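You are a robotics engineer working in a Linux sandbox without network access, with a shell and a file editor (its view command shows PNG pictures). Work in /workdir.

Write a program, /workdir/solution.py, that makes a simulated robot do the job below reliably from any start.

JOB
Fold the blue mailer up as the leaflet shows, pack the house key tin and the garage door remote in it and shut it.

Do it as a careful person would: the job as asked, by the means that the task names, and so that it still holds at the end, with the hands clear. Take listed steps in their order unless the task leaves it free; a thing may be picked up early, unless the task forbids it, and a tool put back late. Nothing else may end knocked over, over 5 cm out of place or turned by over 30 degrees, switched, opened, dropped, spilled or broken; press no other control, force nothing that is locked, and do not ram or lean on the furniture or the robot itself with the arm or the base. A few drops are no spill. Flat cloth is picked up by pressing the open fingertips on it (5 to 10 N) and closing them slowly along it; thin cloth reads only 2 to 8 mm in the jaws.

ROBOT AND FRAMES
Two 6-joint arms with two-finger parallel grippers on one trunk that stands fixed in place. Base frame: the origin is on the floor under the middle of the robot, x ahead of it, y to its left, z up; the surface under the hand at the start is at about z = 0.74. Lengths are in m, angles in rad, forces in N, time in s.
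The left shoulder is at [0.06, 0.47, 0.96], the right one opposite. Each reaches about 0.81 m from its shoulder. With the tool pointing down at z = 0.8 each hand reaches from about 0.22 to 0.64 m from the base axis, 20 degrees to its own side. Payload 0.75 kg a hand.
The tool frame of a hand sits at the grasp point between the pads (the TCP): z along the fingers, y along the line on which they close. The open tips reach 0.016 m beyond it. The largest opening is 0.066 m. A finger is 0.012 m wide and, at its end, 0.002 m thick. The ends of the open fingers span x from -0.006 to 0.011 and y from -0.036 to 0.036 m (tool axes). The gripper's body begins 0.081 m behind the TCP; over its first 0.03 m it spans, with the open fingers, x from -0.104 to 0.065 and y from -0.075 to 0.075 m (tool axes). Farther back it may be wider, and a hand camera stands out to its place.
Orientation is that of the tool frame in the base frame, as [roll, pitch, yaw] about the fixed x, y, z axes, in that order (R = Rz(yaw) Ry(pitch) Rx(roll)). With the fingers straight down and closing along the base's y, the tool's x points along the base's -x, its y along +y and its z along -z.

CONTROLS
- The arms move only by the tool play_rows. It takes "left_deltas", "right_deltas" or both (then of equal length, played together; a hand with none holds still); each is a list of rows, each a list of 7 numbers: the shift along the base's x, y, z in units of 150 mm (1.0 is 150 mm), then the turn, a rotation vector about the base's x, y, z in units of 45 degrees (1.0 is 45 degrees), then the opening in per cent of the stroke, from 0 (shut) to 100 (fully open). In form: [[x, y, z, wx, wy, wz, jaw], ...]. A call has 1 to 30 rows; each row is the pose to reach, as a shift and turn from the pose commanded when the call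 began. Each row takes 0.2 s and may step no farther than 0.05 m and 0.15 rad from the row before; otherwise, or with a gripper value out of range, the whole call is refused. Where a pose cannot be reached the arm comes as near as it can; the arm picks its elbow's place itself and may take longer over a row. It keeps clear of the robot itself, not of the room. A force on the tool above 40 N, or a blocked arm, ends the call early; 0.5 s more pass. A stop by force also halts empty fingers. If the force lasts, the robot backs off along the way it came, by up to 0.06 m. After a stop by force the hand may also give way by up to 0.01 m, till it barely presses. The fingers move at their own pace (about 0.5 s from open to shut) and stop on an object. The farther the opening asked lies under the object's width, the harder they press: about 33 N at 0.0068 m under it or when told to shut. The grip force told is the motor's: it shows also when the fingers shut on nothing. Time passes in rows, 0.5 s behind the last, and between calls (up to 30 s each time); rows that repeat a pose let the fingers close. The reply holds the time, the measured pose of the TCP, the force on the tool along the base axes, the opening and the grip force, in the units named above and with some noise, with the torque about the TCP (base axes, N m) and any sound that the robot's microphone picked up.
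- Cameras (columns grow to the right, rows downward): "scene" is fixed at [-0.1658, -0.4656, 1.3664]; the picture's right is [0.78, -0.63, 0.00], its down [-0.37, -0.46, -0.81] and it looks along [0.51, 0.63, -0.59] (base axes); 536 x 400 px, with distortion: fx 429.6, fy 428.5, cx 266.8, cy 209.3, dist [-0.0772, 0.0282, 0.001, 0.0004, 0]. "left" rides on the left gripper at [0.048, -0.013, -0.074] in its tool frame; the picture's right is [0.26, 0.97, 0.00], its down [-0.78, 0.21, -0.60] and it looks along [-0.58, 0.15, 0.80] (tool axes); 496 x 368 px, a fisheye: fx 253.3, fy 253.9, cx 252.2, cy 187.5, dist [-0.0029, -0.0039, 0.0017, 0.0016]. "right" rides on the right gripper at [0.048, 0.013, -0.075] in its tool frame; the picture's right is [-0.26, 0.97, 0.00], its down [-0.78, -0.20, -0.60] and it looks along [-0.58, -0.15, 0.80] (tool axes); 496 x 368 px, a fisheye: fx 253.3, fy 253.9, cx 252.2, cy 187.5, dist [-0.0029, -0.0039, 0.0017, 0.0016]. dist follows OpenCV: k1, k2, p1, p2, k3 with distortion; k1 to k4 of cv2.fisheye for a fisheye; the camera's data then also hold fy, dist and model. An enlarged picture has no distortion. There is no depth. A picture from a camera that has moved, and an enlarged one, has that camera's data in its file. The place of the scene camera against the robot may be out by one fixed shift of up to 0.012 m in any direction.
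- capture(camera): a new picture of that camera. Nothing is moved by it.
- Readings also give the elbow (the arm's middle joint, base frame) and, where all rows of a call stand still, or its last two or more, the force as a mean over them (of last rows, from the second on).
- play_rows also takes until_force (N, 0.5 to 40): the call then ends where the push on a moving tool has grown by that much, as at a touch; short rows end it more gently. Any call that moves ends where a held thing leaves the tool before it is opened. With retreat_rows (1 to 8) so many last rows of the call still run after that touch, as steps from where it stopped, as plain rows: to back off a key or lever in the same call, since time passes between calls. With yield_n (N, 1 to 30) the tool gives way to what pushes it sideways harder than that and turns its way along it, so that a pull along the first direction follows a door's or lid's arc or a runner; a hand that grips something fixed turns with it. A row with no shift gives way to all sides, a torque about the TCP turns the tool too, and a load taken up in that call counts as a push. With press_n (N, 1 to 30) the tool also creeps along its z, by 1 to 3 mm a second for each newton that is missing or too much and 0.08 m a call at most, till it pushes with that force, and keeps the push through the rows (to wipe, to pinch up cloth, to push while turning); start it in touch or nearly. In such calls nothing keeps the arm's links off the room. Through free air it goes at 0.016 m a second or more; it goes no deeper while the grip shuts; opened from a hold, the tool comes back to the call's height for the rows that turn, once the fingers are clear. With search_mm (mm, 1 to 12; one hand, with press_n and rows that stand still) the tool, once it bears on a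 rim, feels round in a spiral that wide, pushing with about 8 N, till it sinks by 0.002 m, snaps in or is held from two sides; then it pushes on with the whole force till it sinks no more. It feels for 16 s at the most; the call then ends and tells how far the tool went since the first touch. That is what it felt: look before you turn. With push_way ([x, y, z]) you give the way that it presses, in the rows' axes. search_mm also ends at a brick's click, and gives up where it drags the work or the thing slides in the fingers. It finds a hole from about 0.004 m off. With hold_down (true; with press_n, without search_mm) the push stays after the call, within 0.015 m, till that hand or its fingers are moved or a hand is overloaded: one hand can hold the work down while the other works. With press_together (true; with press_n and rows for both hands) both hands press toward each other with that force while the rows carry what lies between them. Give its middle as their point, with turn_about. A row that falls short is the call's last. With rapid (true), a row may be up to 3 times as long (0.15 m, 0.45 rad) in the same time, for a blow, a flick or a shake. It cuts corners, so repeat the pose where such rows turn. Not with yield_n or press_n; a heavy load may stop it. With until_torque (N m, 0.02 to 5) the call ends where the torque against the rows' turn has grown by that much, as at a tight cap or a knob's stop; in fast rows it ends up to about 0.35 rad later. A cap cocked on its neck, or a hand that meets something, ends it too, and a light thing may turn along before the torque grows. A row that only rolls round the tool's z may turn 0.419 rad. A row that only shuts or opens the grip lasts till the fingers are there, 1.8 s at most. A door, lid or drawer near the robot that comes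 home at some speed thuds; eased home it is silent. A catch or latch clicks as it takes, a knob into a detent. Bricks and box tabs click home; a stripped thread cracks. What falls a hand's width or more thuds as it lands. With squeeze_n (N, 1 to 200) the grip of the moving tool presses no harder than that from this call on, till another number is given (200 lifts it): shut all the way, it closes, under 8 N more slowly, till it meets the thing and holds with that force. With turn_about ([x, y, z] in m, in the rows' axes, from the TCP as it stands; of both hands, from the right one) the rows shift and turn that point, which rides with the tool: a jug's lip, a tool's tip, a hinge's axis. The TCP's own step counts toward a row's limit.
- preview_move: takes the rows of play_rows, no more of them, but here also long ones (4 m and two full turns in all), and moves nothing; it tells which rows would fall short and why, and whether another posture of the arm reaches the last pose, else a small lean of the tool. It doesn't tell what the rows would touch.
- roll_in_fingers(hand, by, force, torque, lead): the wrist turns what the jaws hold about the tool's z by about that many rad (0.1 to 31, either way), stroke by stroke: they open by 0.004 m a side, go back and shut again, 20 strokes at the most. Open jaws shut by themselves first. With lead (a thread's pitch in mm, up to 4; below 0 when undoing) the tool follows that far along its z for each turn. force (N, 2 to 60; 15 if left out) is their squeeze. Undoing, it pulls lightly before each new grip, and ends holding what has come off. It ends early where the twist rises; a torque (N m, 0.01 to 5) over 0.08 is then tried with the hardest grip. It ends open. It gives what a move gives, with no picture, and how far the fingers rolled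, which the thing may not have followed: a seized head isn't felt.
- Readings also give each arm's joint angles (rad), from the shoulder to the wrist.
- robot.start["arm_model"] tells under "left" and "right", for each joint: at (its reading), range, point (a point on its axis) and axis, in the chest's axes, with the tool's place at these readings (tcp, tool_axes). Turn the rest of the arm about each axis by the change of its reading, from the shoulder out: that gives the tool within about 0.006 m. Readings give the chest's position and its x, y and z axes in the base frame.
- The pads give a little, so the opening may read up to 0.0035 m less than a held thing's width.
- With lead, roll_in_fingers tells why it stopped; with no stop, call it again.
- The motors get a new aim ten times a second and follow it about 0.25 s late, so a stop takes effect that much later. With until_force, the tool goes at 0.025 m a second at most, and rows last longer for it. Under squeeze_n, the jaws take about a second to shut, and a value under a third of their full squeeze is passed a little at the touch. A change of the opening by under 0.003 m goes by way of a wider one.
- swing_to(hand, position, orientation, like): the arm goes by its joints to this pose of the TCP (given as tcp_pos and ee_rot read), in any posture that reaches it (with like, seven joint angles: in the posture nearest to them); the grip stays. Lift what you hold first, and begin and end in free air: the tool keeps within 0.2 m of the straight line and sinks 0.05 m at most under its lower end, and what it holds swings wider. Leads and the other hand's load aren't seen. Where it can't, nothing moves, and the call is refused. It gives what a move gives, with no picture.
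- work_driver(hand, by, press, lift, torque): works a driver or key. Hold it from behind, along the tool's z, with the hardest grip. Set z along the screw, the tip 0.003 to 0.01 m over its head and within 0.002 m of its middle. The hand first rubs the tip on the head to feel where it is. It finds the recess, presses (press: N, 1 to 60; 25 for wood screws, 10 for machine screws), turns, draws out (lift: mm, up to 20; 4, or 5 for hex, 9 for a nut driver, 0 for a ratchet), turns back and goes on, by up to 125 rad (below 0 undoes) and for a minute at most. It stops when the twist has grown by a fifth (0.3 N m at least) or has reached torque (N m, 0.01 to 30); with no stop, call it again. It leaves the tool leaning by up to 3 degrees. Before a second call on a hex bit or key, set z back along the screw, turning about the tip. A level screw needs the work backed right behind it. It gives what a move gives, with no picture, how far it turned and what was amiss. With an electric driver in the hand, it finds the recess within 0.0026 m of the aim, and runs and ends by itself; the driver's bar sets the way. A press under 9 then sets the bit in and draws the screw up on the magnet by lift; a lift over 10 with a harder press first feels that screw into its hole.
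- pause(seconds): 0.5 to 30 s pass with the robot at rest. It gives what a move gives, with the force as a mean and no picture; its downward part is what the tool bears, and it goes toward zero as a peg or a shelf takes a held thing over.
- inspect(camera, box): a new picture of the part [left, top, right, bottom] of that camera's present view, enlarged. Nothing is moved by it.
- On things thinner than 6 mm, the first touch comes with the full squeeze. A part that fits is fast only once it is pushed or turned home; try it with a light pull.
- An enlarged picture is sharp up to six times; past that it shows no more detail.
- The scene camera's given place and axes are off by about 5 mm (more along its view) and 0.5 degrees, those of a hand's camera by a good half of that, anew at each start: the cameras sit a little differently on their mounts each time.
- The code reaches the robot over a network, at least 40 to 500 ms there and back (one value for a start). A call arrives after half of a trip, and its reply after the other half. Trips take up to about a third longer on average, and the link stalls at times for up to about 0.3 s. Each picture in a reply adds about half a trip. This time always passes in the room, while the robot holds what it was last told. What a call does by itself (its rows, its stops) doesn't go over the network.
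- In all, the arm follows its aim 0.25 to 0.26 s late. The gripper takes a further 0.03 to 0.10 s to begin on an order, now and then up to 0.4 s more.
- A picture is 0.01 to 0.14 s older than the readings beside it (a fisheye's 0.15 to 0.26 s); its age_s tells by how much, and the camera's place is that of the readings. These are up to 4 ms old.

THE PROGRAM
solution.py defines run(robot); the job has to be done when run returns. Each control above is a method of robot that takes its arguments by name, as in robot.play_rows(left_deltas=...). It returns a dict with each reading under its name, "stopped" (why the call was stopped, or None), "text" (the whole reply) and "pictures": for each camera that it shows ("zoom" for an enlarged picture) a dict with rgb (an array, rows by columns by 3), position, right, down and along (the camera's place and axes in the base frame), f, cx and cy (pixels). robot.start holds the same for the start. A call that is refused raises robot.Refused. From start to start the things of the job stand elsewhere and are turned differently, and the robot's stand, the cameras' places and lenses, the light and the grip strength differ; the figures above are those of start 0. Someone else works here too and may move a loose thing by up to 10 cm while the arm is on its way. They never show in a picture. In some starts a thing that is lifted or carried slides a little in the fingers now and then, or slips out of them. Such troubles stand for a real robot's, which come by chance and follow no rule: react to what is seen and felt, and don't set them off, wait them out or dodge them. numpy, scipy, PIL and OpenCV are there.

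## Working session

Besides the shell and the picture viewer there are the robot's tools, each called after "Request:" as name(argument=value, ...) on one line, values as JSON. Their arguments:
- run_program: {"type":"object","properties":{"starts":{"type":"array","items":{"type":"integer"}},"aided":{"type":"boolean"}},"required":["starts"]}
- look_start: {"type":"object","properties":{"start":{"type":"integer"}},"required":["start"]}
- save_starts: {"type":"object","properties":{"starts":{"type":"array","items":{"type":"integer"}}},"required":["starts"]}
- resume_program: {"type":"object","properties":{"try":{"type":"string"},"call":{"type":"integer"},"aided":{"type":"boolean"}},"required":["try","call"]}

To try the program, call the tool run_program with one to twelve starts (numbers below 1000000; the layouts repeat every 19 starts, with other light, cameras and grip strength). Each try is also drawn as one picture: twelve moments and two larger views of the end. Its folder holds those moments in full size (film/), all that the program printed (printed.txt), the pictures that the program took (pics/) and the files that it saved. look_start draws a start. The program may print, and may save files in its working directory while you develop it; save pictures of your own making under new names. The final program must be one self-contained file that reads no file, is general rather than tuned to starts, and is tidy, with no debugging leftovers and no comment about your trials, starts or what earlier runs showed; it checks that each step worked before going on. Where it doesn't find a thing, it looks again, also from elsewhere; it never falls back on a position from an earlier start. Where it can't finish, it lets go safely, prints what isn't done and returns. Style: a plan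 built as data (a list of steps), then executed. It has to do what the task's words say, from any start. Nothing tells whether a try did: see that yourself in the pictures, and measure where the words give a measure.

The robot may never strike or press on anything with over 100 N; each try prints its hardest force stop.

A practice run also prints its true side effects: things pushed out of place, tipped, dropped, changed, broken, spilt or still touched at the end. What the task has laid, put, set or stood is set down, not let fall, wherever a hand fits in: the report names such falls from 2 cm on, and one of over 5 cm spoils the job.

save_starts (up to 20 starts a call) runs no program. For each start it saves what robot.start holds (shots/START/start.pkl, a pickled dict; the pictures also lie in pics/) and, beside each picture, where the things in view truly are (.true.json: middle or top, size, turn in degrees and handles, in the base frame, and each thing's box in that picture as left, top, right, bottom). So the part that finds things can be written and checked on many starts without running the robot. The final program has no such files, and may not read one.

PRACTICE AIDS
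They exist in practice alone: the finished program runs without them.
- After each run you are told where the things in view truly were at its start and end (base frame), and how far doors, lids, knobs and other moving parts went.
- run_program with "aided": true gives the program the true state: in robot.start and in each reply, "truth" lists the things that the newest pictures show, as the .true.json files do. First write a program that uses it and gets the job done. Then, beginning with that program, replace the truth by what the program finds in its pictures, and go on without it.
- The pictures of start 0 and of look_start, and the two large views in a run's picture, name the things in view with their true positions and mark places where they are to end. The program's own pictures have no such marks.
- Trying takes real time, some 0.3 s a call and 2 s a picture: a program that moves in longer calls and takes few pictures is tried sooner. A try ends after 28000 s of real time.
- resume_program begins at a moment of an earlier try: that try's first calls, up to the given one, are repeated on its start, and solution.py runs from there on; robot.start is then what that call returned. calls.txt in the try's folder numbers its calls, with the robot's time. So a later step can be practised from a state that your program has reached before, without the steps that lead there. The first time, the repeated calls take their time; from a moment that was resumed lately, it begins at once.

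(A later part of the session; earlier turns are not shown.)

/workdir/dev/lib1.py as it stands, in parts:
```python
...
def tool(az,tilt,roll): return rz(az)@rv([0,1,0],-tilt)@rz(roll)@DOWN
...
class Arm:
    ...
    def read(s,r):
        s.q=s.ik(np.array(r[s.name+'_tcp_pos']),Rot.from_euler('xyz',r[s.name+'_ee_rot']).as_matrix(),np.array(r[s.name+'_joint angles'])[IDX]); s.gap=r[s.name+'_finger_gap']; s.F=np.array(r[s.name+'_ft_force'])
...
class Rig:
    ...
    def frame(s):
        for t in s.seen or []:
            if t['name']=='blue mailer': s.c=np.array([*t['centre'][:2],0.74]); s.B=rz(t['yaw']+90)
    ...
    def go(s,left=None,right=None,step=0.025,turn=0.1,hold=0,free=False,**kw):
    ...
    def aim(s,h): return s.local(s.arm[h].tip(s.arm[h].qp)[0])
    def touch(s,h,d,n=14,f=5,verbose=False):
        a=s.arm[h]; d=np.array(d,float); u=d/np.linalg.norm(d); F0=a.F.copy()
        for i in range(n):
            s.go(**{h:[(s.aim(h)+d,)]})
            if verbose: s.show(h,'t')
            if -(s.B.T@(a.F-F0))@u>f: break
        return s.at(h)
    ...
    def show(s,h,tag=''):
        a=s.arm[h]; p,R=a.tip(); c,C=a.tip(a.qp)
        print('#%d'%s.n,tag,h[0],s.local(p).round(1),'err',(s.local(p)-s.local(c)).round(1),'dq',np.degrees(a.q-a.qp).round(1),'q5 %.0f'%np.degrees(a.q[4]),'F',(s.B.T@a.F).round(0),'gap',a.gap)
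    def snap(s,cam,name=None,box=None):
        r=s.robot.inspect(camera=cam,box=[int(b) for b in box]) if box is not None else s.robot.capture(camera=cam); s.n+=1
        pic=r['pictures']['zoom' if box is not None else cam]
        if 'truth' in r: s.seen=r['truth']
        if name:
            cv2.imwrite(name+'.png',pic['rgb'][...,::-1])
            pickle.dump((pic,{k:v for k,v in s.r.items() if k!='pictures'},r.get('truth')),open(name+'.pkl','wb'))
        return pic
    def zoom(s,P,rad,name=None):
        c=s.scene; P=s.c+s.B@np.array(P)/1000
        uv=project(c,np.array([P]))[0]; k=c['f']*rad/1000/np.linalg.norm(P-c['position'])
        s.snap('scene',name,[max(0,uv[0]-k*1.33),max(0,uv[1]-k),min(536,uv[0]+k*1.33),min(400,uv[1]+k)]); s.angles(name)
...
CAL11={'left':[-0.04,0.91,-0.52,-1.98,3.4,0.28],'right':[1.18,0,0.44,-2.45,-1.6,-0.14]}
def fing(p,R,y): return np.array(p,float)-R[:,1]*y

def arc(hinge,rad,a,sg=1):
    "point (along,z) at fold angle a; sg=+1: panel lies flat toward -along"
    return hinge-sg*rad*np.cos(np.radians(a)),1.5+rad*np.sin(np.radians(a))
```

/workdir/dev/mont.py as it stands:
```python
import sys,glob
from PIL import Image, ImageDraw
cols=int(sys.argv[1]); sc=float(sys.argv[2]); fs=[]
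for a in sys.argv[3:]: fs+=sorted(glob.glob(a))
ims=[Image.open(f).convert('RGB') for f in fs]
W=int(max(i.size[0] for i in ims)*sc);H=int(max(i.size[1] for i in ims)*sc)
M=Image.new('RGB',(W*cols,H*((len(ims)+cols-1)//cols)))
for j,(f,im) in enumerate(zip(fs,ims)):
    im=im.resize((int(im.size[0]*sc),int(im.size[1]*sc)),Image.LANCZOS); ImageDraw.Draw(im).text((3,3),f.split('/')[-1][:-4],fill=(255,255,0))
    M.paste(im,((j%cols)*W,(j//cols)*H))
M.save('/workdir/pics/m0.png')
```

View /workdir/pics/m0.png

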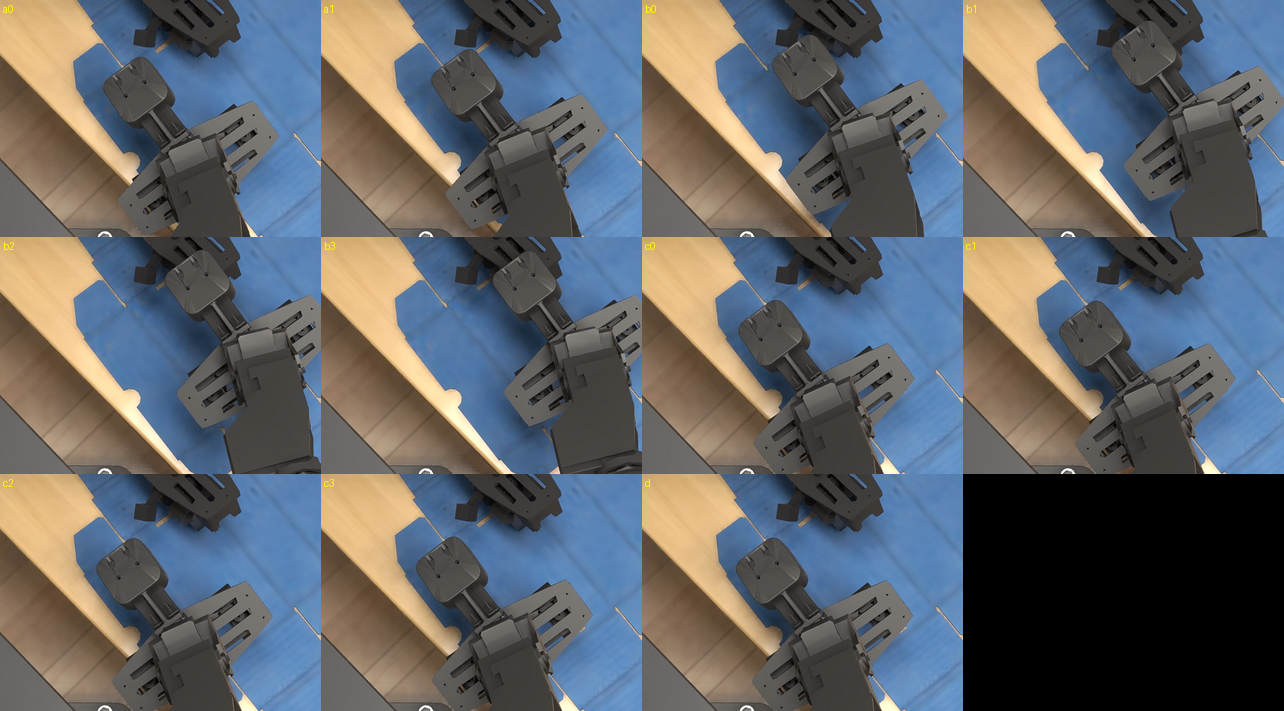

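```bash
cd /workdir; cat > dev/e5.py <<'EOF'
def run(robot):
    g=Rig(robot,CAL11); g.frame()
    RL=tool(-90,25,90)
    RR=tool(0,8,90)
    sg=np.sign(-RR[0,1]); V=-55; J=[66]
    F=lambda u,z:(fing((u,V,z),RR,sg*J[0]/2),)
    at=lambda:g.at('right')+RR[:,1]*sg*J[0]/2
    g.go(left=[((0,60,100),),((20,55,50),RL,0)],right=[((-60,-100,150),),(F(-110,40)[0],RR,66)],free=True)
    g.go(left=[((20,55,8),)],right=[F(-110,6)],free=True); g.show('left'); g.show('right')
    g.touch('left',(0,0,-2),f=10); g.show('left')
    g.touch('right',(0,0,-1.5),f=4); g.show('right'); print(at())
    J[0]=44; g.go(right=[(None,None,44)],hold=2); g.show('right'); print(at()); g.snap('right','a'); 
    u=(g.aim('right')+RR[:,1]*sg*J[0]/2)[0]; rad=-46.5-u; print('rad',rad)
    g.go(right=[F(*arc(-46.5,rad,a)) for a in (3,6,10,15,20,25,30,35,40,45)],step=0.004); g.show('right'); g.zoom((-50,0,20),120,'a0')
    g.go(right=[F(-70,35)],step=0.005); g.show('right'); g.zoom((-50,0,20),120,'a1')
    J[0]=66
    for k,(u,z) in enumerate([(-49,35),(-30,35),(-15,28),(-8,12)]):
        g.go(right=[F(-60,35)+(None,66),F(u,z)],step=0.005); g.show('right'); g.zoom((-50,0,20),120,'b%d'%k)
        g.go(right=[F(-60,35),F(-90,25)],step=0.01); g.zoom((-50,0,20),120,'c%d'%k)
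    robot.pause(seconds=10); g.zoom((-50,0,20),120,'d')
    g.show('left')
EOF
cat dev/lib1.py dev/e5.py > solution.py
```

```text
(no output)
```

Request:
run_program(starts=[11], aided=true)

```text
start 11: the program ran to its end; ended at 65 s after 41 calls; force stops 0; side effects: keybox is still touched; picture: runs/010_start11/film.png
truly, at the start (base frame, m): blue mailer middle [0.37, 0.053, 0.741], turned -97.0 degrees; house key tin middle [0.443, 0.358, 0.748], turned 157.0 degrees; blue mailer inside top [0.373, 0.052, 0.743], turned -97.0 degrees; garage door remote middle [0.381, -0.262, 0.748], turned -5.0 degrees; blue mailer right wall top middle [0.353, -0.091, 0.741], turned to -0.0 degrees (shut 90.0, open 0.0); blue mailer right outer wall middle [0.356, -0.059, 0.741], turned to -0.0 degrees (shut 90.0, open 0.0); blue mailer right inner wall middle [0.349, -0.122, 0.741], turned to -0.0 degrees (shut 90.0, open 0.0); blue mailer right front ear middle [0.284, -0.038, 0.741], turned to -0.0 degrees (shut 90.0, open 0.0); blue mailer right back ear middle [0.431, -0.055, 0.741], turned to 0.0 degrees (shut 90.0, open 0.0); blue mailer front wall middle [0.295, 0.062, 0.741], turned to 0.0 degrees (shut 90.0, open 0.0); blue mailer back wall middle [0.445, 0.044, 0.741], turned to -0.0 degrees (shut 90.0, open 0.0); blue mailer right lid wing middle [0.507, -0.057, 0.741], turned to 0.0 degrees (shut 90.0, open 0.0); blue mailer lid middle [0.518, 0.035, 0.741], turned to -0.0 degrees (shut 90.0, open 0.0); blue mailer left front ear middle [0.308, 0.161, 0.741], turned to -0.0 degrees (shut 90.0, open 0.0); blue mailer left outer wall middle [0.383, 0.164, 0.741], turned to -0.0 degrees (shut 90.0, open 0.0); blue mailer left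 wall top middle [0.387, 0.197, 0.741], turned to -0.0 degrees (shut 90.0, open 0.0)
truly, at the end (base frame, m): blue mailer middle [0.373, 0.048, 0.741], turned -97.0 degrees; house key tin middle [0.443, 0.358, 0.748], turned 157.0 degrees; blue mailer inside top [0.377, 0.048, 0.743], turned -97.0 degrees; garage door remote middle [0.381, -0.262, 0.748], turned -5.0 degrees; blue mailer left outer wall middle [0.386, 0.16, 0.742], turned to 0.0 degrees (shut 90.0, open 0.0); blue mailer right front ear middle [0.288, -0.042, 0.742], turned to -0.0 degrees (shut 90.0, open 0.0); blue mailer left back ear middle [0.458, 0.139, 0.742], turned to 0.0 degrees (shut 90.0, open 0.0); blue mailer front wall middle [0.298, 0.057, 0.742], turned to -0.0 degrees (shut 90.0, open 0.0); blue mailer back wall middle [0.448, 0.039, 0.741], turned to 0.0 degrees (shut 90.0, open 0.0); blue mailer left wall top middle [0.39, 0.192, 0.742], turned to -0.0 degrees (shut 90.0, open 0.0); blue mailer right outer wall middle [0.36, -0.063, 0.742], turned to 0.1 degrees (shut 90.0, open 0.0); blue mailer left front ear middle [0.311, 0.156, 0.742], turned to 0.0 degrees (shut 90.0, open 0.0); blue mailer right wall top middle [0.356, -0.096, 0.742], turned to 0.0 degrees (shut 90.0, open 0.0); blue mailer left inner wall middle [0.393, 0.223, 0.742], turned to -0.0 degrees (shut 90.0, open 0.0); blue mailer left lid wing middle [0.532, 0.123, 0.741], turned to 0.0 degrees (shut 90.0, open 0.0); blue mailer lid middle [0.521, 0.031, 0.742], turned to -0.0 degrees (shut 90.0, open 0.0)
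truly, parts that move: blue mailer right wall top turns from 90 (shut) to 0 (open) degrees: -0 at the start, -0 to -0 on the way, 0 at the end; blue mailer right outer wall turns from 90 (shut) to 0 (open) degrees: -0 at the start, -0 to 0.1 on the way, 0.1 at the end; blue mailer right inner wall turns from 90 (shut) to 0 (open) degrees: -0 at the start, -0 to -0 on the way, -0 at the end; blue mailer right front ear turns from 90 (shut) to 0 (open) degrees: -0 at the start, -0 to -0 on the way, -0 at the end; blue mailer right back ear turns from 90 (shut) to 0 (open) degrees: 0 at the start, 0 to 0 on the way, 0 at the end; blue mailer front wall turns from 90 (shut) to 0 (open) degrees: 0 at the start, 0 to 0 on the way, -0 at the end; blue mailer back wall turns from 90 (shut) to 0 (open) degrees: -0 at the start, -0 to -0 on the way, 0 at the end; blue mailer right lid wing turns from 90 (shut) to 0 (open) degrees: 0 at the start, 0 to 0 on the way, 0 at the end
#2  l [19.3 51.9 10.1] err [0. 0. 0.] dq [0. 0. 0. 0. 0. 0.] q5 34 F [-3.  3.  1.] gap 0.0001
#2  r [-78.5 -56.6   8.9] err [0. 0. 0.] dq [0. 0. 0. 0. 0. 0.] q5 60 F [-2. -5.  2.] gap 0.0658
#12  l [22.2 48.4  0.3] err [ 2.9 -3.6 10.2] dq [-0.  -1.1 -0.   0.7  0.3 -0.6] q5 32 F [-4.  4. 11.] gap 0.0001
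#17  r [-78.9 -53.7   4.7] err [-0.4  2.9  3.3] dq [ 0.1 -0.3 -0.1  0.1 -0.2  0.1] q5 59 F [ 0. -1.  6.] gap 0.0658
[-111.6203  -53.7243    0.1024]
#18  r [-79.9 -53.9   3.4] err [-1.5  2.7  2. ] dq [ 0.2 -0.1 -0.2  0.1 -0.  -0. ] q5 59 F [-3. -5.  4.] gap 0.0442
[-101.7314  -53.9269    0.3072]
rad 53.778500888249994
#20  r [-63.7 -57.1  39.2] err [-0.9 -2.1 -3.4] dq [-0.1  0.5 -0.2  0.4  0.6 -0.1] q5 66 F [-2.  1. -3.] gap 0.0441
   a0  [([0.372, 0.049, 0.741], -97.0, 0)]
#22  r [-49.1 -56.4  37.2] err [-0.9 -1.4 -0.9] dq [-0.2  0.2 -0.2  0.7  0.5  0.1] q5 66 F [-2. -5.  2.] gap 0.0441
   a1  [([0.372, 0.049, 0.741], -97.0, 0)]
#24  r [-16.8 -56.3  38.9] err [-0.5 -1.3 -0.7] dq [-0.2  0.1 -0.   0.7  0.3  0.2] q5 68 F [-3. -6.  0.] gap 0.0658
   b0  [([0.372, 0.049, 0.741], -97.0, 0)]
   c0  [([0.372, 0.049, 0.741], -97.0, 0)]
#28  r [  0.8 -55.5  39.1] err [-1.9 -0.5 -0.5] dq [-0.1  0.2 -0.4  0.8  0.7 -0. ] q5 69 F [-3. -7.  1.] gap 0.0658
   b1  [([0.372, 0.049, 0.741], -97.0, 0)]
   c1  [([0.372, 0.049, 0.741], -97.0, 0)]
#32  r [ 15.9 -56.4  31.3] err [-1.8 -1.4 -1.3] dq [-0.1 -0.1  0.4  0.7  0.  -0.1] q5 69 F [-4. -6.  1.] gap 0.0658
   b2  [([0.372, 0.049, 0.741], -97.0, 0)]
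   c2  [([0.372, 0.049, 0.741], -97.0, 0)]
#36  r [ 21.2 -51.6  18.9] err [-3.5  3.4  2.3] dq [ 0.1 -0.  -0.5  1.   0.3 -0.7] q5 68 F [-5. -6.  4.] gap 0.0658
   b3  [([0.373, 0.049, 0.741], -97.0, 0)]
   c3  [([0.373, 0.049, 0.741], -97.0, 0)]
   d  [([0.373, 0.048, 0.741], -97.0, 0)]
#40  l [23.5 46.8  0.1] err [ 4.2 -5.1  9.9] dq [ 0.1 -1.  -0.1  1.  -0.2 -0.7] q5 32 F [-3.  3. 13.] gap 0.0001
```

```bash
cd /workdir; R=$(ls -d runs/* | tail -1); head -c -1400 $R/printed.txt | sed 's/  */ /g' ; python3 dev/mont.py 4 0.6 "$R/[abcd]*.png"
```

```text
#2 l [19.3 51.9 10.1] err [0. 0. 0.] dq [0. 0. 0. 0. 0. 0.] q5 34 F [-3. 3. 1.] gap 0.0001
#2 r [-78.5 -56.6 8.9] err [0. 0. 0.] dq [0. 0. 0. 0. 0. 0.] q5 60 F [-2. -5. 2.] gap 0.0658
#12 l [22.2 48.4 0.3] err [ 2.9 -3.6 10.2] dq [-0. -1.1 -0. 0.7 0.3 -0.6] q5 32 F [-4. 4. 11.] gap 0.0001
#17 r [-78.9 -53.7 4.7] err [-0.4 2.9 3.3] dq [ 0.1 -0.3 -0.1 0.1 -0.2 0.1] q5 59 F [ 0. -1. 6.] gap 0.0658
[-111.6203 -53.7243 0.1024]
#18 r [-79.9 -53.9 3.4] err [-1.5 2.7 2. ] dq [
```

View /workdir/pics/m0.png

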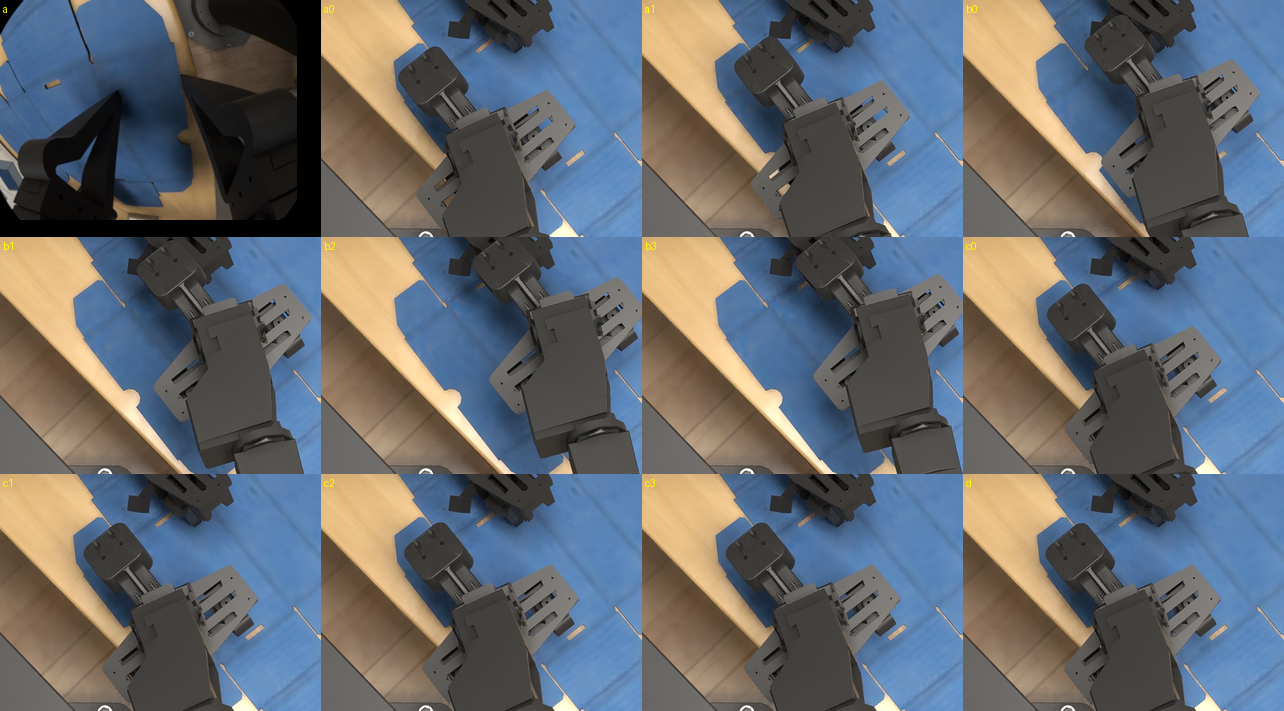

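```bash
cd /workdir; python3 - <<'EOF'
s=open('dev/lib1.py').read()
s=s.replace("'gap',a.gap)","'gap',a.gap,s.r[h+'_finger_force'])")
open('dev/lib1.py','w').write(s)
EOF
cat > dev/e5.py <<'EOF'
def run(robot):
    g=Rig(robot,CAL11); g.frame()
    RL=tool(-90,30,90)
    RR=tool(0,8,90)
    sg=np.sign(-RR[0,1]); V=-62; J=[66]
    F=lambda u,z:(fing((u,V,z),RR,sg*J[0]/2),)
    at=lambda:g.at('right')+RR[:,1]*sg*g.arm['right'].gap*500
    g.go(left=[((0,60,100),),((20,62,50),RL,0)],right=[((-60,-100,150),),(F(-108,40)[0],RR,66)],free=True)
    g.go(left=[((20,62,6),)],right=[F(-108,5)],free=True)
    g.touch('left',(0,0,-3),f=10); g.show('left')
    g.touch('right',(0,0,-1.5),f=3); g.show('right'); print(at())
    g.go(right=[(None,None,0)],hold=4,squeeze_n=8); g.show('right'); print(at()); g.snap('right','a'); 
    for z in (5,15,25,35):
        g.go(right=[F(-108+z*0.2,z)],step=0.003); g.show('right'); print(at()); g.zoom((-50,0,20),120,'a%02d'%z)
    J[0]=66
    g.go(right=[F(-72,30)+(None,66)],step=0.01,squeeze_n=200)
    for k,(u,z) in enumerate([(-49,35),(-30,35),(-15,28),(-8,12)]):
        g.go(right=[F(-60,35),F(u,z)],step=0.01); g.show('right'); g.zoom((-50,0,20),120,'b%d'%k)
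        g.go(right=[F(-60,35),F(-90,25)],step=0.02); g.zoom((-50,0,20),120,'c%d'%k)
    robot.pause(seconds=10); g.zoom((-50,0,20),120,'d')
    g.show('left')
EOF
cat dev/lib1.py dev/e5.py > solution.py
```

```text
(no output)
```

Request:
run_program(starts=[11], aided=true)

```text
start 11: the program ran to its end; ended at 60 s after 41 calls; force stops 0; side effects: keybox is still touched; picture: runs/011_start11/film.png
truly, at the start (base frame, m): blue mailer middle [0.37, 0.053, 0.741], turned -97.0 degrees; house key tin middle [0.443, 0.358, 0.748], turned 157.0 degrees; blue mailer inside top [0.373, 0.052, 0.743], turned -97.0 degrees; garage door remote middle [0.381, -0.262, 0.748], turned -5.0 degrees; blue mailer right wall top middle [0.353, -0.091, 0.741], turned to -0.0 degrees (shut 90.0, open 0.0); blue mailer right outer wall middle [0.356, -0.059, 0.741], turned to -0.0 degrees (shut 90.0, open 0.0); blue mailer right inner wall middle [0.349, -0.122, 0.741], turned to -0.0 degrees (shut 90.0, open 0.0); blue mailer right front ear middle [0.284, -0.038, 0.741], turned to -0.0 degrees (shut 90.0, open 0.0); blue mailer right back ear middle [0.431, -0.055, 0.741], turned to 0.0 degrees (shut 90.0, open 0.0); blue mailer front wall middle [0.295, 0.062, 0.741], turned to 0.0 degrees (shut 90.0, open 0.0); blue mailer back wall middle [0.445, 0.044, 0.741], turned to -0.0 degrees (shut 90.0, open 0.0); blue mailer right lid wing middle [0.507, -0.057, 0.741], turned to 0.0 degrees (shut 90.0, open 0.0); blue mailer lid middle [0.518, 0.035, 0.741], turned to -0.0 degrees (shut 90.0, open 0.0); blue mailer left front ear middle [0.308, 0.161, 0.741], turned to -0.0 degrees (shut 90.0, open 0.0); blue mailer left outer wall middle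 [0.383, 0.164, 0.741], turned to -0.0 degrees (shut 90.0, open 0.0); blue mailer left wall top middle [0.387, 0.197, 0.741], turned to -0.0 degrees (shut 90.0, open 0.0)
truly, at the end (base frame, m): blue mailer middle [0.381, 0.046, 0.741], turned -92.0 degrees; house key tin middle [0.443, 0.358, 0.748], turned 157.0 degrees; blue mailer inside top [0.385, 0.046, 0.743], turned -92.0 degrees; garage door remote middle [0.381, -0.262, 0.748], turned -5.0 degrees; blue mailer left outer wall middle [0.384, 0.158, 0.742], turned to 0.1 degrees (shut 90.0, open 0.0); blue mailer left back ear middle [0.458, 0.144, 0.742], turned to 0.1 degrees (shut 90.0, open 0.0); blue mailer right front ear middle [0.303, -0.052, 0.742], turned to 0.0 degrees (shut 90.0, open 0.0); blue mailer front wall middle [0.305, 0.048, 0.742], turned to 0.0 degrees (shut 90.0, open 0.0); blue mailer back wall middle [0.456, 0.044, 0.742], turned to 0.0 degrees (shut 90.0, open 0.0); blue mailer left wall top middle [0.385, 0.191, 0.742], turned to -0.0 degrees (shut 90.0, open 0.0); blue mailer right outer wall middle [0.377, -0.066, 0.742], turned to 0.1 degrees (shut 90.0, open 0.0); blue mailer left front ear middle [0.31, 0.148, 0.742], turned to 0.0 degrees (shut 90.0, open 0.0); blue mailer left inner wall middle [0.386, 0.222, 0.742], turned to -0.0 degrees (shut 90.0, open 0.0); blue mailer left lid wing middle [0.533, 0.134, 0.742], turned to 0.0 degrees (shut 90.0, open 0.0); blue mailer right wall top middle [0.376, -0.099, 0.742], turned to -0.0 degrees (shut 90.0, open 0.0); blue mailer lid middle [0.53, 0.041, 0.742], turned to -0.0 degrees (shut 90.0, open 0.0)
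truly, parts that move: blue mailer right wall top turns from 90 (shut) to 0 (open) degrees: -0 at the start, -0 to -0 on the way, -0 at the end; blue mailer right outer wall turns from 90 (shut) to 0 (open) degrees: -0 at the start, -0 to 0.1 on the way, 0.1 at the end; blue mailer right inner wall turns from 90 (shut) to 0 (open) degrees: -0 at the start, -0 to -0 on the way, -0 at the end; blue mailer right front ear turns from 90 (shut) to 0 (open) degrees: -0 at the start, -0 to -0 on the way, 0 at the end; blue mailer right back ear turns from 90 (shut) to 0 (open) degrees: 0 at the start, 0 to 0 on the way, 0 at the end; blue mailer front wall turns from 90 (shut) to 0 (open) degrees: 0 at the start, 0 to 0 on the way, 0 at the end; blue mailer back wall turns from 90 (shut) to 0 (open) degrees: -0 at the start, -0 to 0.1 on the way, 0 at the end; blue mailer right lid wing turns from 90 (shut) to 0 (open) degrees: 0 at the start, 0 to 0 on the way, 0 at the end
#7  l [22.5 55.9  0.4] err [ 2.1 -3.1  8.1] dq [ 0.1 -0.8 -0.2 -0.1  0.4  0.4] q5 32 F [-7.  6. 13.] gap 0.0001 22.7
#12  r [-75.7 -59.7   4.6] err [-0.3  2.1  3. ] dq [ 0.  -0.4  0.2  0.1 -0.4 -0.1] q5 58 F [ 0. -0.  5.] gap 0.0658 0.0
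[-108.2321  -59.7213    0.0442]
#13  r [-83.9 -60.1   1.9] err [-8.5  1.7  0.3] dq [ 0.8 -0.3  0.4  0.5 -0.2  0.1] q5 58 F [-5. -5.  6.] gap 0.0212 8.6
[-94.3942 -60.1442   0.46  ]
#15  r [-74.9 -65.3   8.3] err [-0.6 -3.3 -1.3] dq [-0.2 -0.1  0.4  0.5  0.2 -0.3] q5 60 F [ 1.  2. -2.] gap 0.0003 8.4
[-75.0585 -65.2809   8.2705]
   a05  [([0.38, 0.046, 0.741], -92.0, 0)]
#17  r [-74.2 -65.7  15.3] err [-1.9 -3.7 -4.3] dq [-0.1  0.2  0.4  0.7  0.1 -0.4] q5 61 F [ 0.  0. -2.] gap 0.0003 8.4
[-74.3682 -65.6775  15.3133]
   a15  [([0.38, 0.046, 0.741], -92.0, 0)]
#19  r [-71.9 -65.2  26.2] err [-1.6 -3.2 -3.4] dq [-0.1  0.2  0.2  0.6  0.3 -0.3] q5 62 F [-2. -1. -3.] gap 0.0003 8.8
[-72.0774 -65.2014  26.1998]
   a25  [([0.38, 0.046, 0.741], -92.0, 0)]
#21  r [-68.7 -65.5  35.5] err [-0.3 -3.5 -4.1] dq [-0.3  0.4  0.1  0.7  0.4 -0.4] q5 63 F [ 0. -0. -3.] gap 0.0003 8.5
[-68.8075 -65.5386  35.4689]
   a35  [([0.38, 0.046, 0.741], -92.0, 0)]
#24  r [-17.6 -65.6  38.2] err [-1.2 -3.6 -1.4] dq [-0.3 -0.2  0.7  0.7  0.1 -0.5] q5 66 F [-3. -6. -0.] gap 0.0661 0.0
   b0  [([0.38, 0.046, 0.741], -92.0, 0)]
   c0  [([0.38, 0.046, 0.741], -92.0, 0)]
#28  r [  1.7 -65.3  38.7] err [-1.  -3.3 -0.9] dq [-0.3 -0.1  0.3  0.6  0.5 -0.3] q5 67 F [-3. -6.  0.] gap 0.0661 0.0
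   b1  [([0.38, 0.046, 0.741], -92.0, 0)]
   c1  [([0.38, 0.046, 0.741], -92.0, 0)]
#32  r [ 15.1 -65.   31.5] err [-2.5 -3.  -1.1] dq [-0.2 -0.3  0.7  0.8  0.2 -0.1] q5 67 F [-3. -7.  1.] gap 0.0661 0.1
   b2  [([0.38, 0.046, 0.741], -92.0, 0)]
   c2  [([0.38, 0.046, 0.741], -92.0, 0)]
#36  r [ 21.7 -66.8  14.8] err [-2.9 -4.8 -1.8] dq [-0.2 -0.5  1.4  0.7 -0.2 -0.2] q5 66 F [-3. -6.  0.] gap 0.0661 0.0
   b3  [([0.38, 0.046, 0.741], -92.0, 0)]
   c3  [([0.38, 0.046, 0.741], -92.0, 0)]
   d  [([0.381, 0.046, 0.741], -92.0, 0)]
#40  l [26.5 54.6  0.1] err [ 6.1 -4.4  7.8] dq [ 0.1 -0.5 -0.8  0.2  0.   0.3] q5 32 F [-0.  4. 12.] gap 0.0001 22.6
```

```bash
cd /workdir; R=$(ls -d runs/* | tail -1); head -c -2600 $R/printed.txt | sed 's/  */ /g' ; python3 dev/mont.py 5 0.55 "$R/[abcd]*.png"
```

```text
(no output)
```

View /workdir/pics/m0.png

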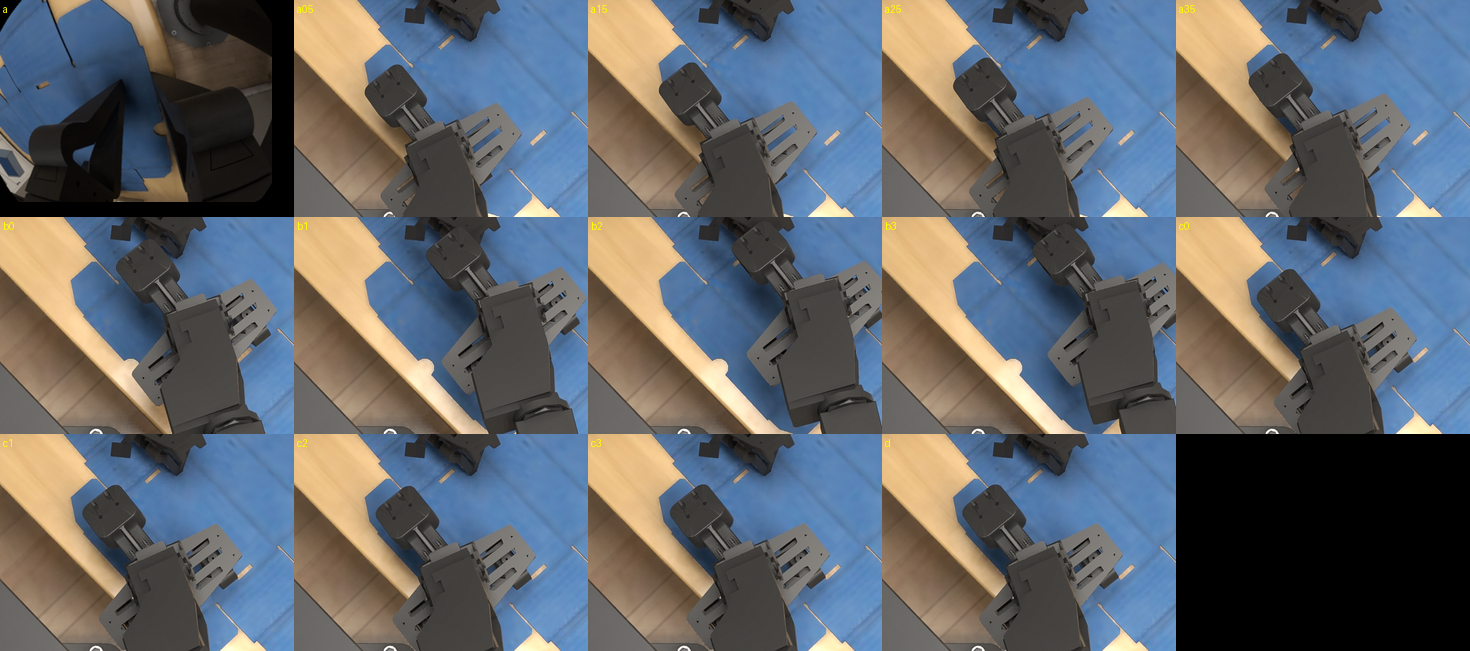

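```bash
cd /workdir; ls dev runs; cat dev/lib1.py
```

```text
dev:
e1.py
e2.py
e3.py
e4.py
e5.py
kin.py
lib0.py
lib1.py
mont.py
ortho.py
pnp.py

runs:
002_start6
003_start6
004_start12
005_start11
006_start11
007_start11
008_start11
009_start11
010_start11
011_start11
import numpy as np, json, cv2, pickle
from scipy.spatial.transform import Rotation as Rot
np.set_printoptions(precision=4,suppress=True,linewidth=200)
def rz(a): return Rot.from_euler('z',a,degrees=True).as_matrix()
def rv(axis,a): return Rot.from_rotvec(np.array(axis,float)/np.linalg.norm(axis)*np.radians(a)).as_matrix()
DOWN=np.diag([-1.,1,-1])
IDX=[0,1,3,4,5,6]
PLAY=np.radians([.27,1.1,.5,.4,.35,.3])
def tool(az,tilt,roll): return rz(az)@rv([0,1,0],-tilt)@rz(roll)@DOWN
def project(c,P):
    d=(P-np.array(c['position']))@np.array([c['right'],c['down'],c['along']]).T
    x,y=d[...,0]/d[...,2],d[...,1]/d[...,2]; k=c.get('dist')
    if k is not None and c.get('model')=='fisheye':
        r=np.hypot(d[...,0],d[...,1]); t=np.arctan2(r,d[...,2]); t2=t*t
        g=t*(1+t2*(k[0]+t2*(k[1]+t2*(k[2]+t2*k[3]))))/np.maximum(r,1e-9); x,y=d[...,0]*g,d[...,1]*g
    elif k is not None:
        r2=x*x+y*y; g=1+r2*(k[0]+r2*(k[1]+r2*k[4]))
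        x,y=x*g+2*k[2]*x*y+k[3]*(r2+2*x*x),y*g+k[2]*(r2+2*y*y)+2*k[3]*x*y
    return np.stack([c['f']*x+c['cx'],c.get('fy',c['f'])*y+c['cy']],-1)
def expm(a,t):
    K=np.array([[0,-a[2],a[1]],[a[2],0,-a[0]],[-a[1],a[0],0]]); return np.eye(3)+np.sin(t)*K+(1-np.cos(t))*K@K
class Arm:
    def __init__(s,name,r,am,off):
        m=am[name]; chest=np.array([0,0,0.96]); s.name=name
        s.q0=np.array(m['at'])[IDX]; s.pt=np.array(m['point'])[IDX]+chest; s.ax=np.array(m['axis'])[IDX]; s.ax/=np.linalg.norm(s.ax,axis=1)[:,None]
        s.tcp=np.array(m['tcp'])+chest; s.R=Rot.from_matrix(np.array(m['tool_axes']).T).as_matrix(); s.lim=np.array(m['range'])[IDX]
        s.off=np.radians(off); s.read(r); s.qc=s.q.copy(); s.qp=s.q.copy(); s.jaw=min(66,s.gap*1000)
    def read(s,r):
        s.q=s.ik(np.array(r[s.name+'_tcp_pos']),Rot.from_euler('xyz',r[s.name+'_ee_rot']).as_matrix(),np.array(r[s.name+'_joint angles'])[IDX]); s.gap=r[s.name+'_finger_gap']; s.F=np.array(r[s.name+'_ft_force'])
    def fk(s,q,full=False):
        R=np.eye(3); t=np.zeros(3); A=[];P=[]
        for i in range(6):
            A.append(R@s.ax[i]); P.append(R@s.pt[i]+t)
            E=expm(s.ax[i],q[i]-s.q0[i]); t=t+R@(s.pt[i]-E@s.pt[i]); R=R@E
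        p=R@s.tcp+t
        return (p,R@s.R,np.array(A),np.array(P)) if full else (p,R@s.R)
    def ik(s,p,R,q):
        q=np.array(q,float)
        for i in range(40):
            a,B,A,P=s.fk(q,True); e=np.r_[p-a,Rot.from_matrix(R@B.T).as_rotvec()]; J=np.r_[np.cross(A,a-P).T,A.T]
            d=np.linalg.solve(J.T@J+1e-5*np.eye(6),J.T@e); q+=d/max(1,abs(d).max()/0.3)
            if abs(d).max()<1e-5: break
        return q
    def tip(s,q=None):
        p,R=s.fk((s.q if q is None else q)+s.off); return p+R[:,2]*0.016,R
    def solve(s,p,R,q): return s.ik(p-R[:,2]*0.016,R,q+s.off)-s.off
class Rig:
    def __init__(s,robot,cal,am=None,scene=None):
        s.robot=robot; s.r=robot.start; am=am or s.r['arm_model']
        s.arm={h:Arm(h,s.r,am,cal[h]) for h in ('left','right')}; s.seen=s.r.get('truth'); s.scene=scene or s.r['pictures']['scene']
        s.c=np.array([0.37,0.053,0.74]); s.B=rz(-7); s.n=0
    def frame(s):
        for t in s.seen or []:
            if t['name']=='blue mailer': s.c=np.array([*t['centre'][:2],0.74]); s.B=rz(t['yaw']+90)
    def path(s,a,wps,step,turn):
        q=a.qp.copy(); qc=a.qc.copy(); p,R=a.tip(q); j=a.jaw; out=[]
        for w in wps:
            p1=p if w[0] is None else s.c+s.B@np.array(w[0],float)/1000; R1=R if len(w)<2 or w[1] is None else s.B@w[1]; j1=j if len(w)<3 or w[2] is None else w[2]
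            d=Rot.from_matrix(R1@R.T).as_rotvec()
            n=max(1,int(np.ceil(max(np.linalg.norm(p1-p)/step,np.linalg.norm(d)/turn))))
            for k in range(1,n+1):
                q1=a.solve(p+(p1-p)*k/n,Rot.from_rotvec(d*k/n).as_matrix()@R,q); dq=q1-q
                lead=qc-q; qc=q1+np.clip(lead+dq*6,-PLAY,PLAY); q=q1; out.append((q,qc,j1))
                if (q<a.lim[:,0]).any() or (q>a.lim[:,1]).any(): raise RuntimeError('limit %s %s'%(a.name,np.degrees(q)))
            p,R,j=p1,R1,j1
        return out
    def go(s,left=None,right=None,step=0.025,turn=0.1,hold=0,free=False,**kw):
        P={h:s.path(s.arm[h],w,step,turn) for h,w in (('left',left),('right',right)) if w}
        n=max(len(p) for p in P.values())+hold
        for h in P: P[h]+=[P[h][-1]]*(n-len(P[h]))
        for i in range(0,n,30):
            args={}
            for h in P:
                a=s.arm[h]; p0,R0=a.fk(a.qc); rows=[]
                for q,qc,j in P[h][i:i+30]:
                    p,R=a.fk(qc); rows.append([float(x) for x in [*((p-p0)/0.15),*(Rot.from_matrix(R@R0.T).as_rotvec()/(np.pi/4)),min(100,j/0.66)]])
                args[h+'_deltas']=rows
            s.r=s.robot.play_rows(**args,**kw); s.n+=1
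            for a in s.arm.values(): a.read(s.r)
            for h in P:
                a=s.arm[h]; a.qp,a.qc,a.jaw=P[h][i:i+30][-1]
                if 'now the measured' in s.r['text']: a.qc=a.q.copy(); a.qp=a.q.copy()
            if s.r['stopped']:
                print('STOPPED',s.r['stopped'][:90]); break
        if free:
            for h in P:
                a=s.arm[h]; a.qc=a.qc+a.q-a.qp; a.qp=a.q.copy()
        return s.r
    def at(s,h): return s.local(s.arm[h].tip()[0])
    def aim(s,h): return s.local(s.arm[h].tip(s.arm[h].qp)[0])
    def touch(s,h,d,n=14,f=5,verbose=False):
        a=s.arm[h]; d=np.array(d,float); u=d/np.linalg.norm(d); F0=a.F.copy()
        for i in range(n):
            s.go(**{h:[(s.aim(h)+d,)]})
            if verbose: s.show(h,'t')
            if -(s.B.T@(a.F-F0))@u>f: break
        return s.at(h)
    def local(s,p): return s.B.T@(p-s.c)*1000
    def show(s,h,tag=''):
        a=s.arm[h]; p,R=a.tip(); c,C=a.tip(a.qp)
        print('#%d'%s.n,tag,h[0],s.local(p).round(1),'err',(s.local(p)-s.local(c)).round(1),'dq',np.degrees(a.q-a.qp).round(1),'q5 %.0f'%np.degrees(a.q[4]),'F',(s.B.T@a.F).round(0),'gap',a.gap,s.r[h+'_finger_force'])
    def snap(s,cam,name=None,box=None):
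        r=s.robot.inspect(camera=cam,box=[int(b) for b in box]) if box is not None else s.robot.capture(camera=cam); s.n+=1
        pic=r['pictures']['zoom' if box is not None else cam]
        if 'truth' in r: s.seen=r['truth']
        if name:
            cv2.imwrite(name+'.png',pic['rgb'][...,::-1])
            pickle.dump((pic,{k:v for k,v in s.r.items() if k!='pictures'},r.get('truth')),open(name+'.pkl','wb'))
        return pic
    def zoom(s,P,rad,name=None):
        c=s.scene; P=s.c+s.B@np.array(P)/1000
        uv=project(c,np.array([P]))[0]; k=c['f']*rad/1000/np.linalg.norm(P-c['position'])
        s.snap('scene',name,[max(0,uv[0]-k*1.33),max(0,uv[1]-k),min(536,uv[0]+k*1.33),min(400,uv[1]+k)]); s.angles(name)
    def angles(s,tag=''):
        print('  ',tag,' '.join('%s=%.0f'%(''.join(w[0] for w in t['name'].split()[2:]),t['now']) for t in sorted(s.seen or [],key=lambda t:t['name']) if 'now' in t and 'mailer' in t['name'] and abs(t['now'])>0.5),[(t['centre'],t['yaw'],t['tilt']) for t in s.seen or [] if t['name']=='blue mailer'])
CAL11={'left':[-0.04,0.91,-0.52,-1.98,3.4,0.28],'right':[1.18,0,0.44,-2.45,-1.6,-0.14]}
def fing(p,R,y): return np.array(p,float)-R[:,1]*y

def arc(hinge,rad,a,sg=1):
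    "point (along,z) at fold angle a; sg=+1: panel lies flat toward -along"
    return hinge-sg*rad*np.cos(np.radians(a)),1.5+rad*np.sin(np.radians(a))
```

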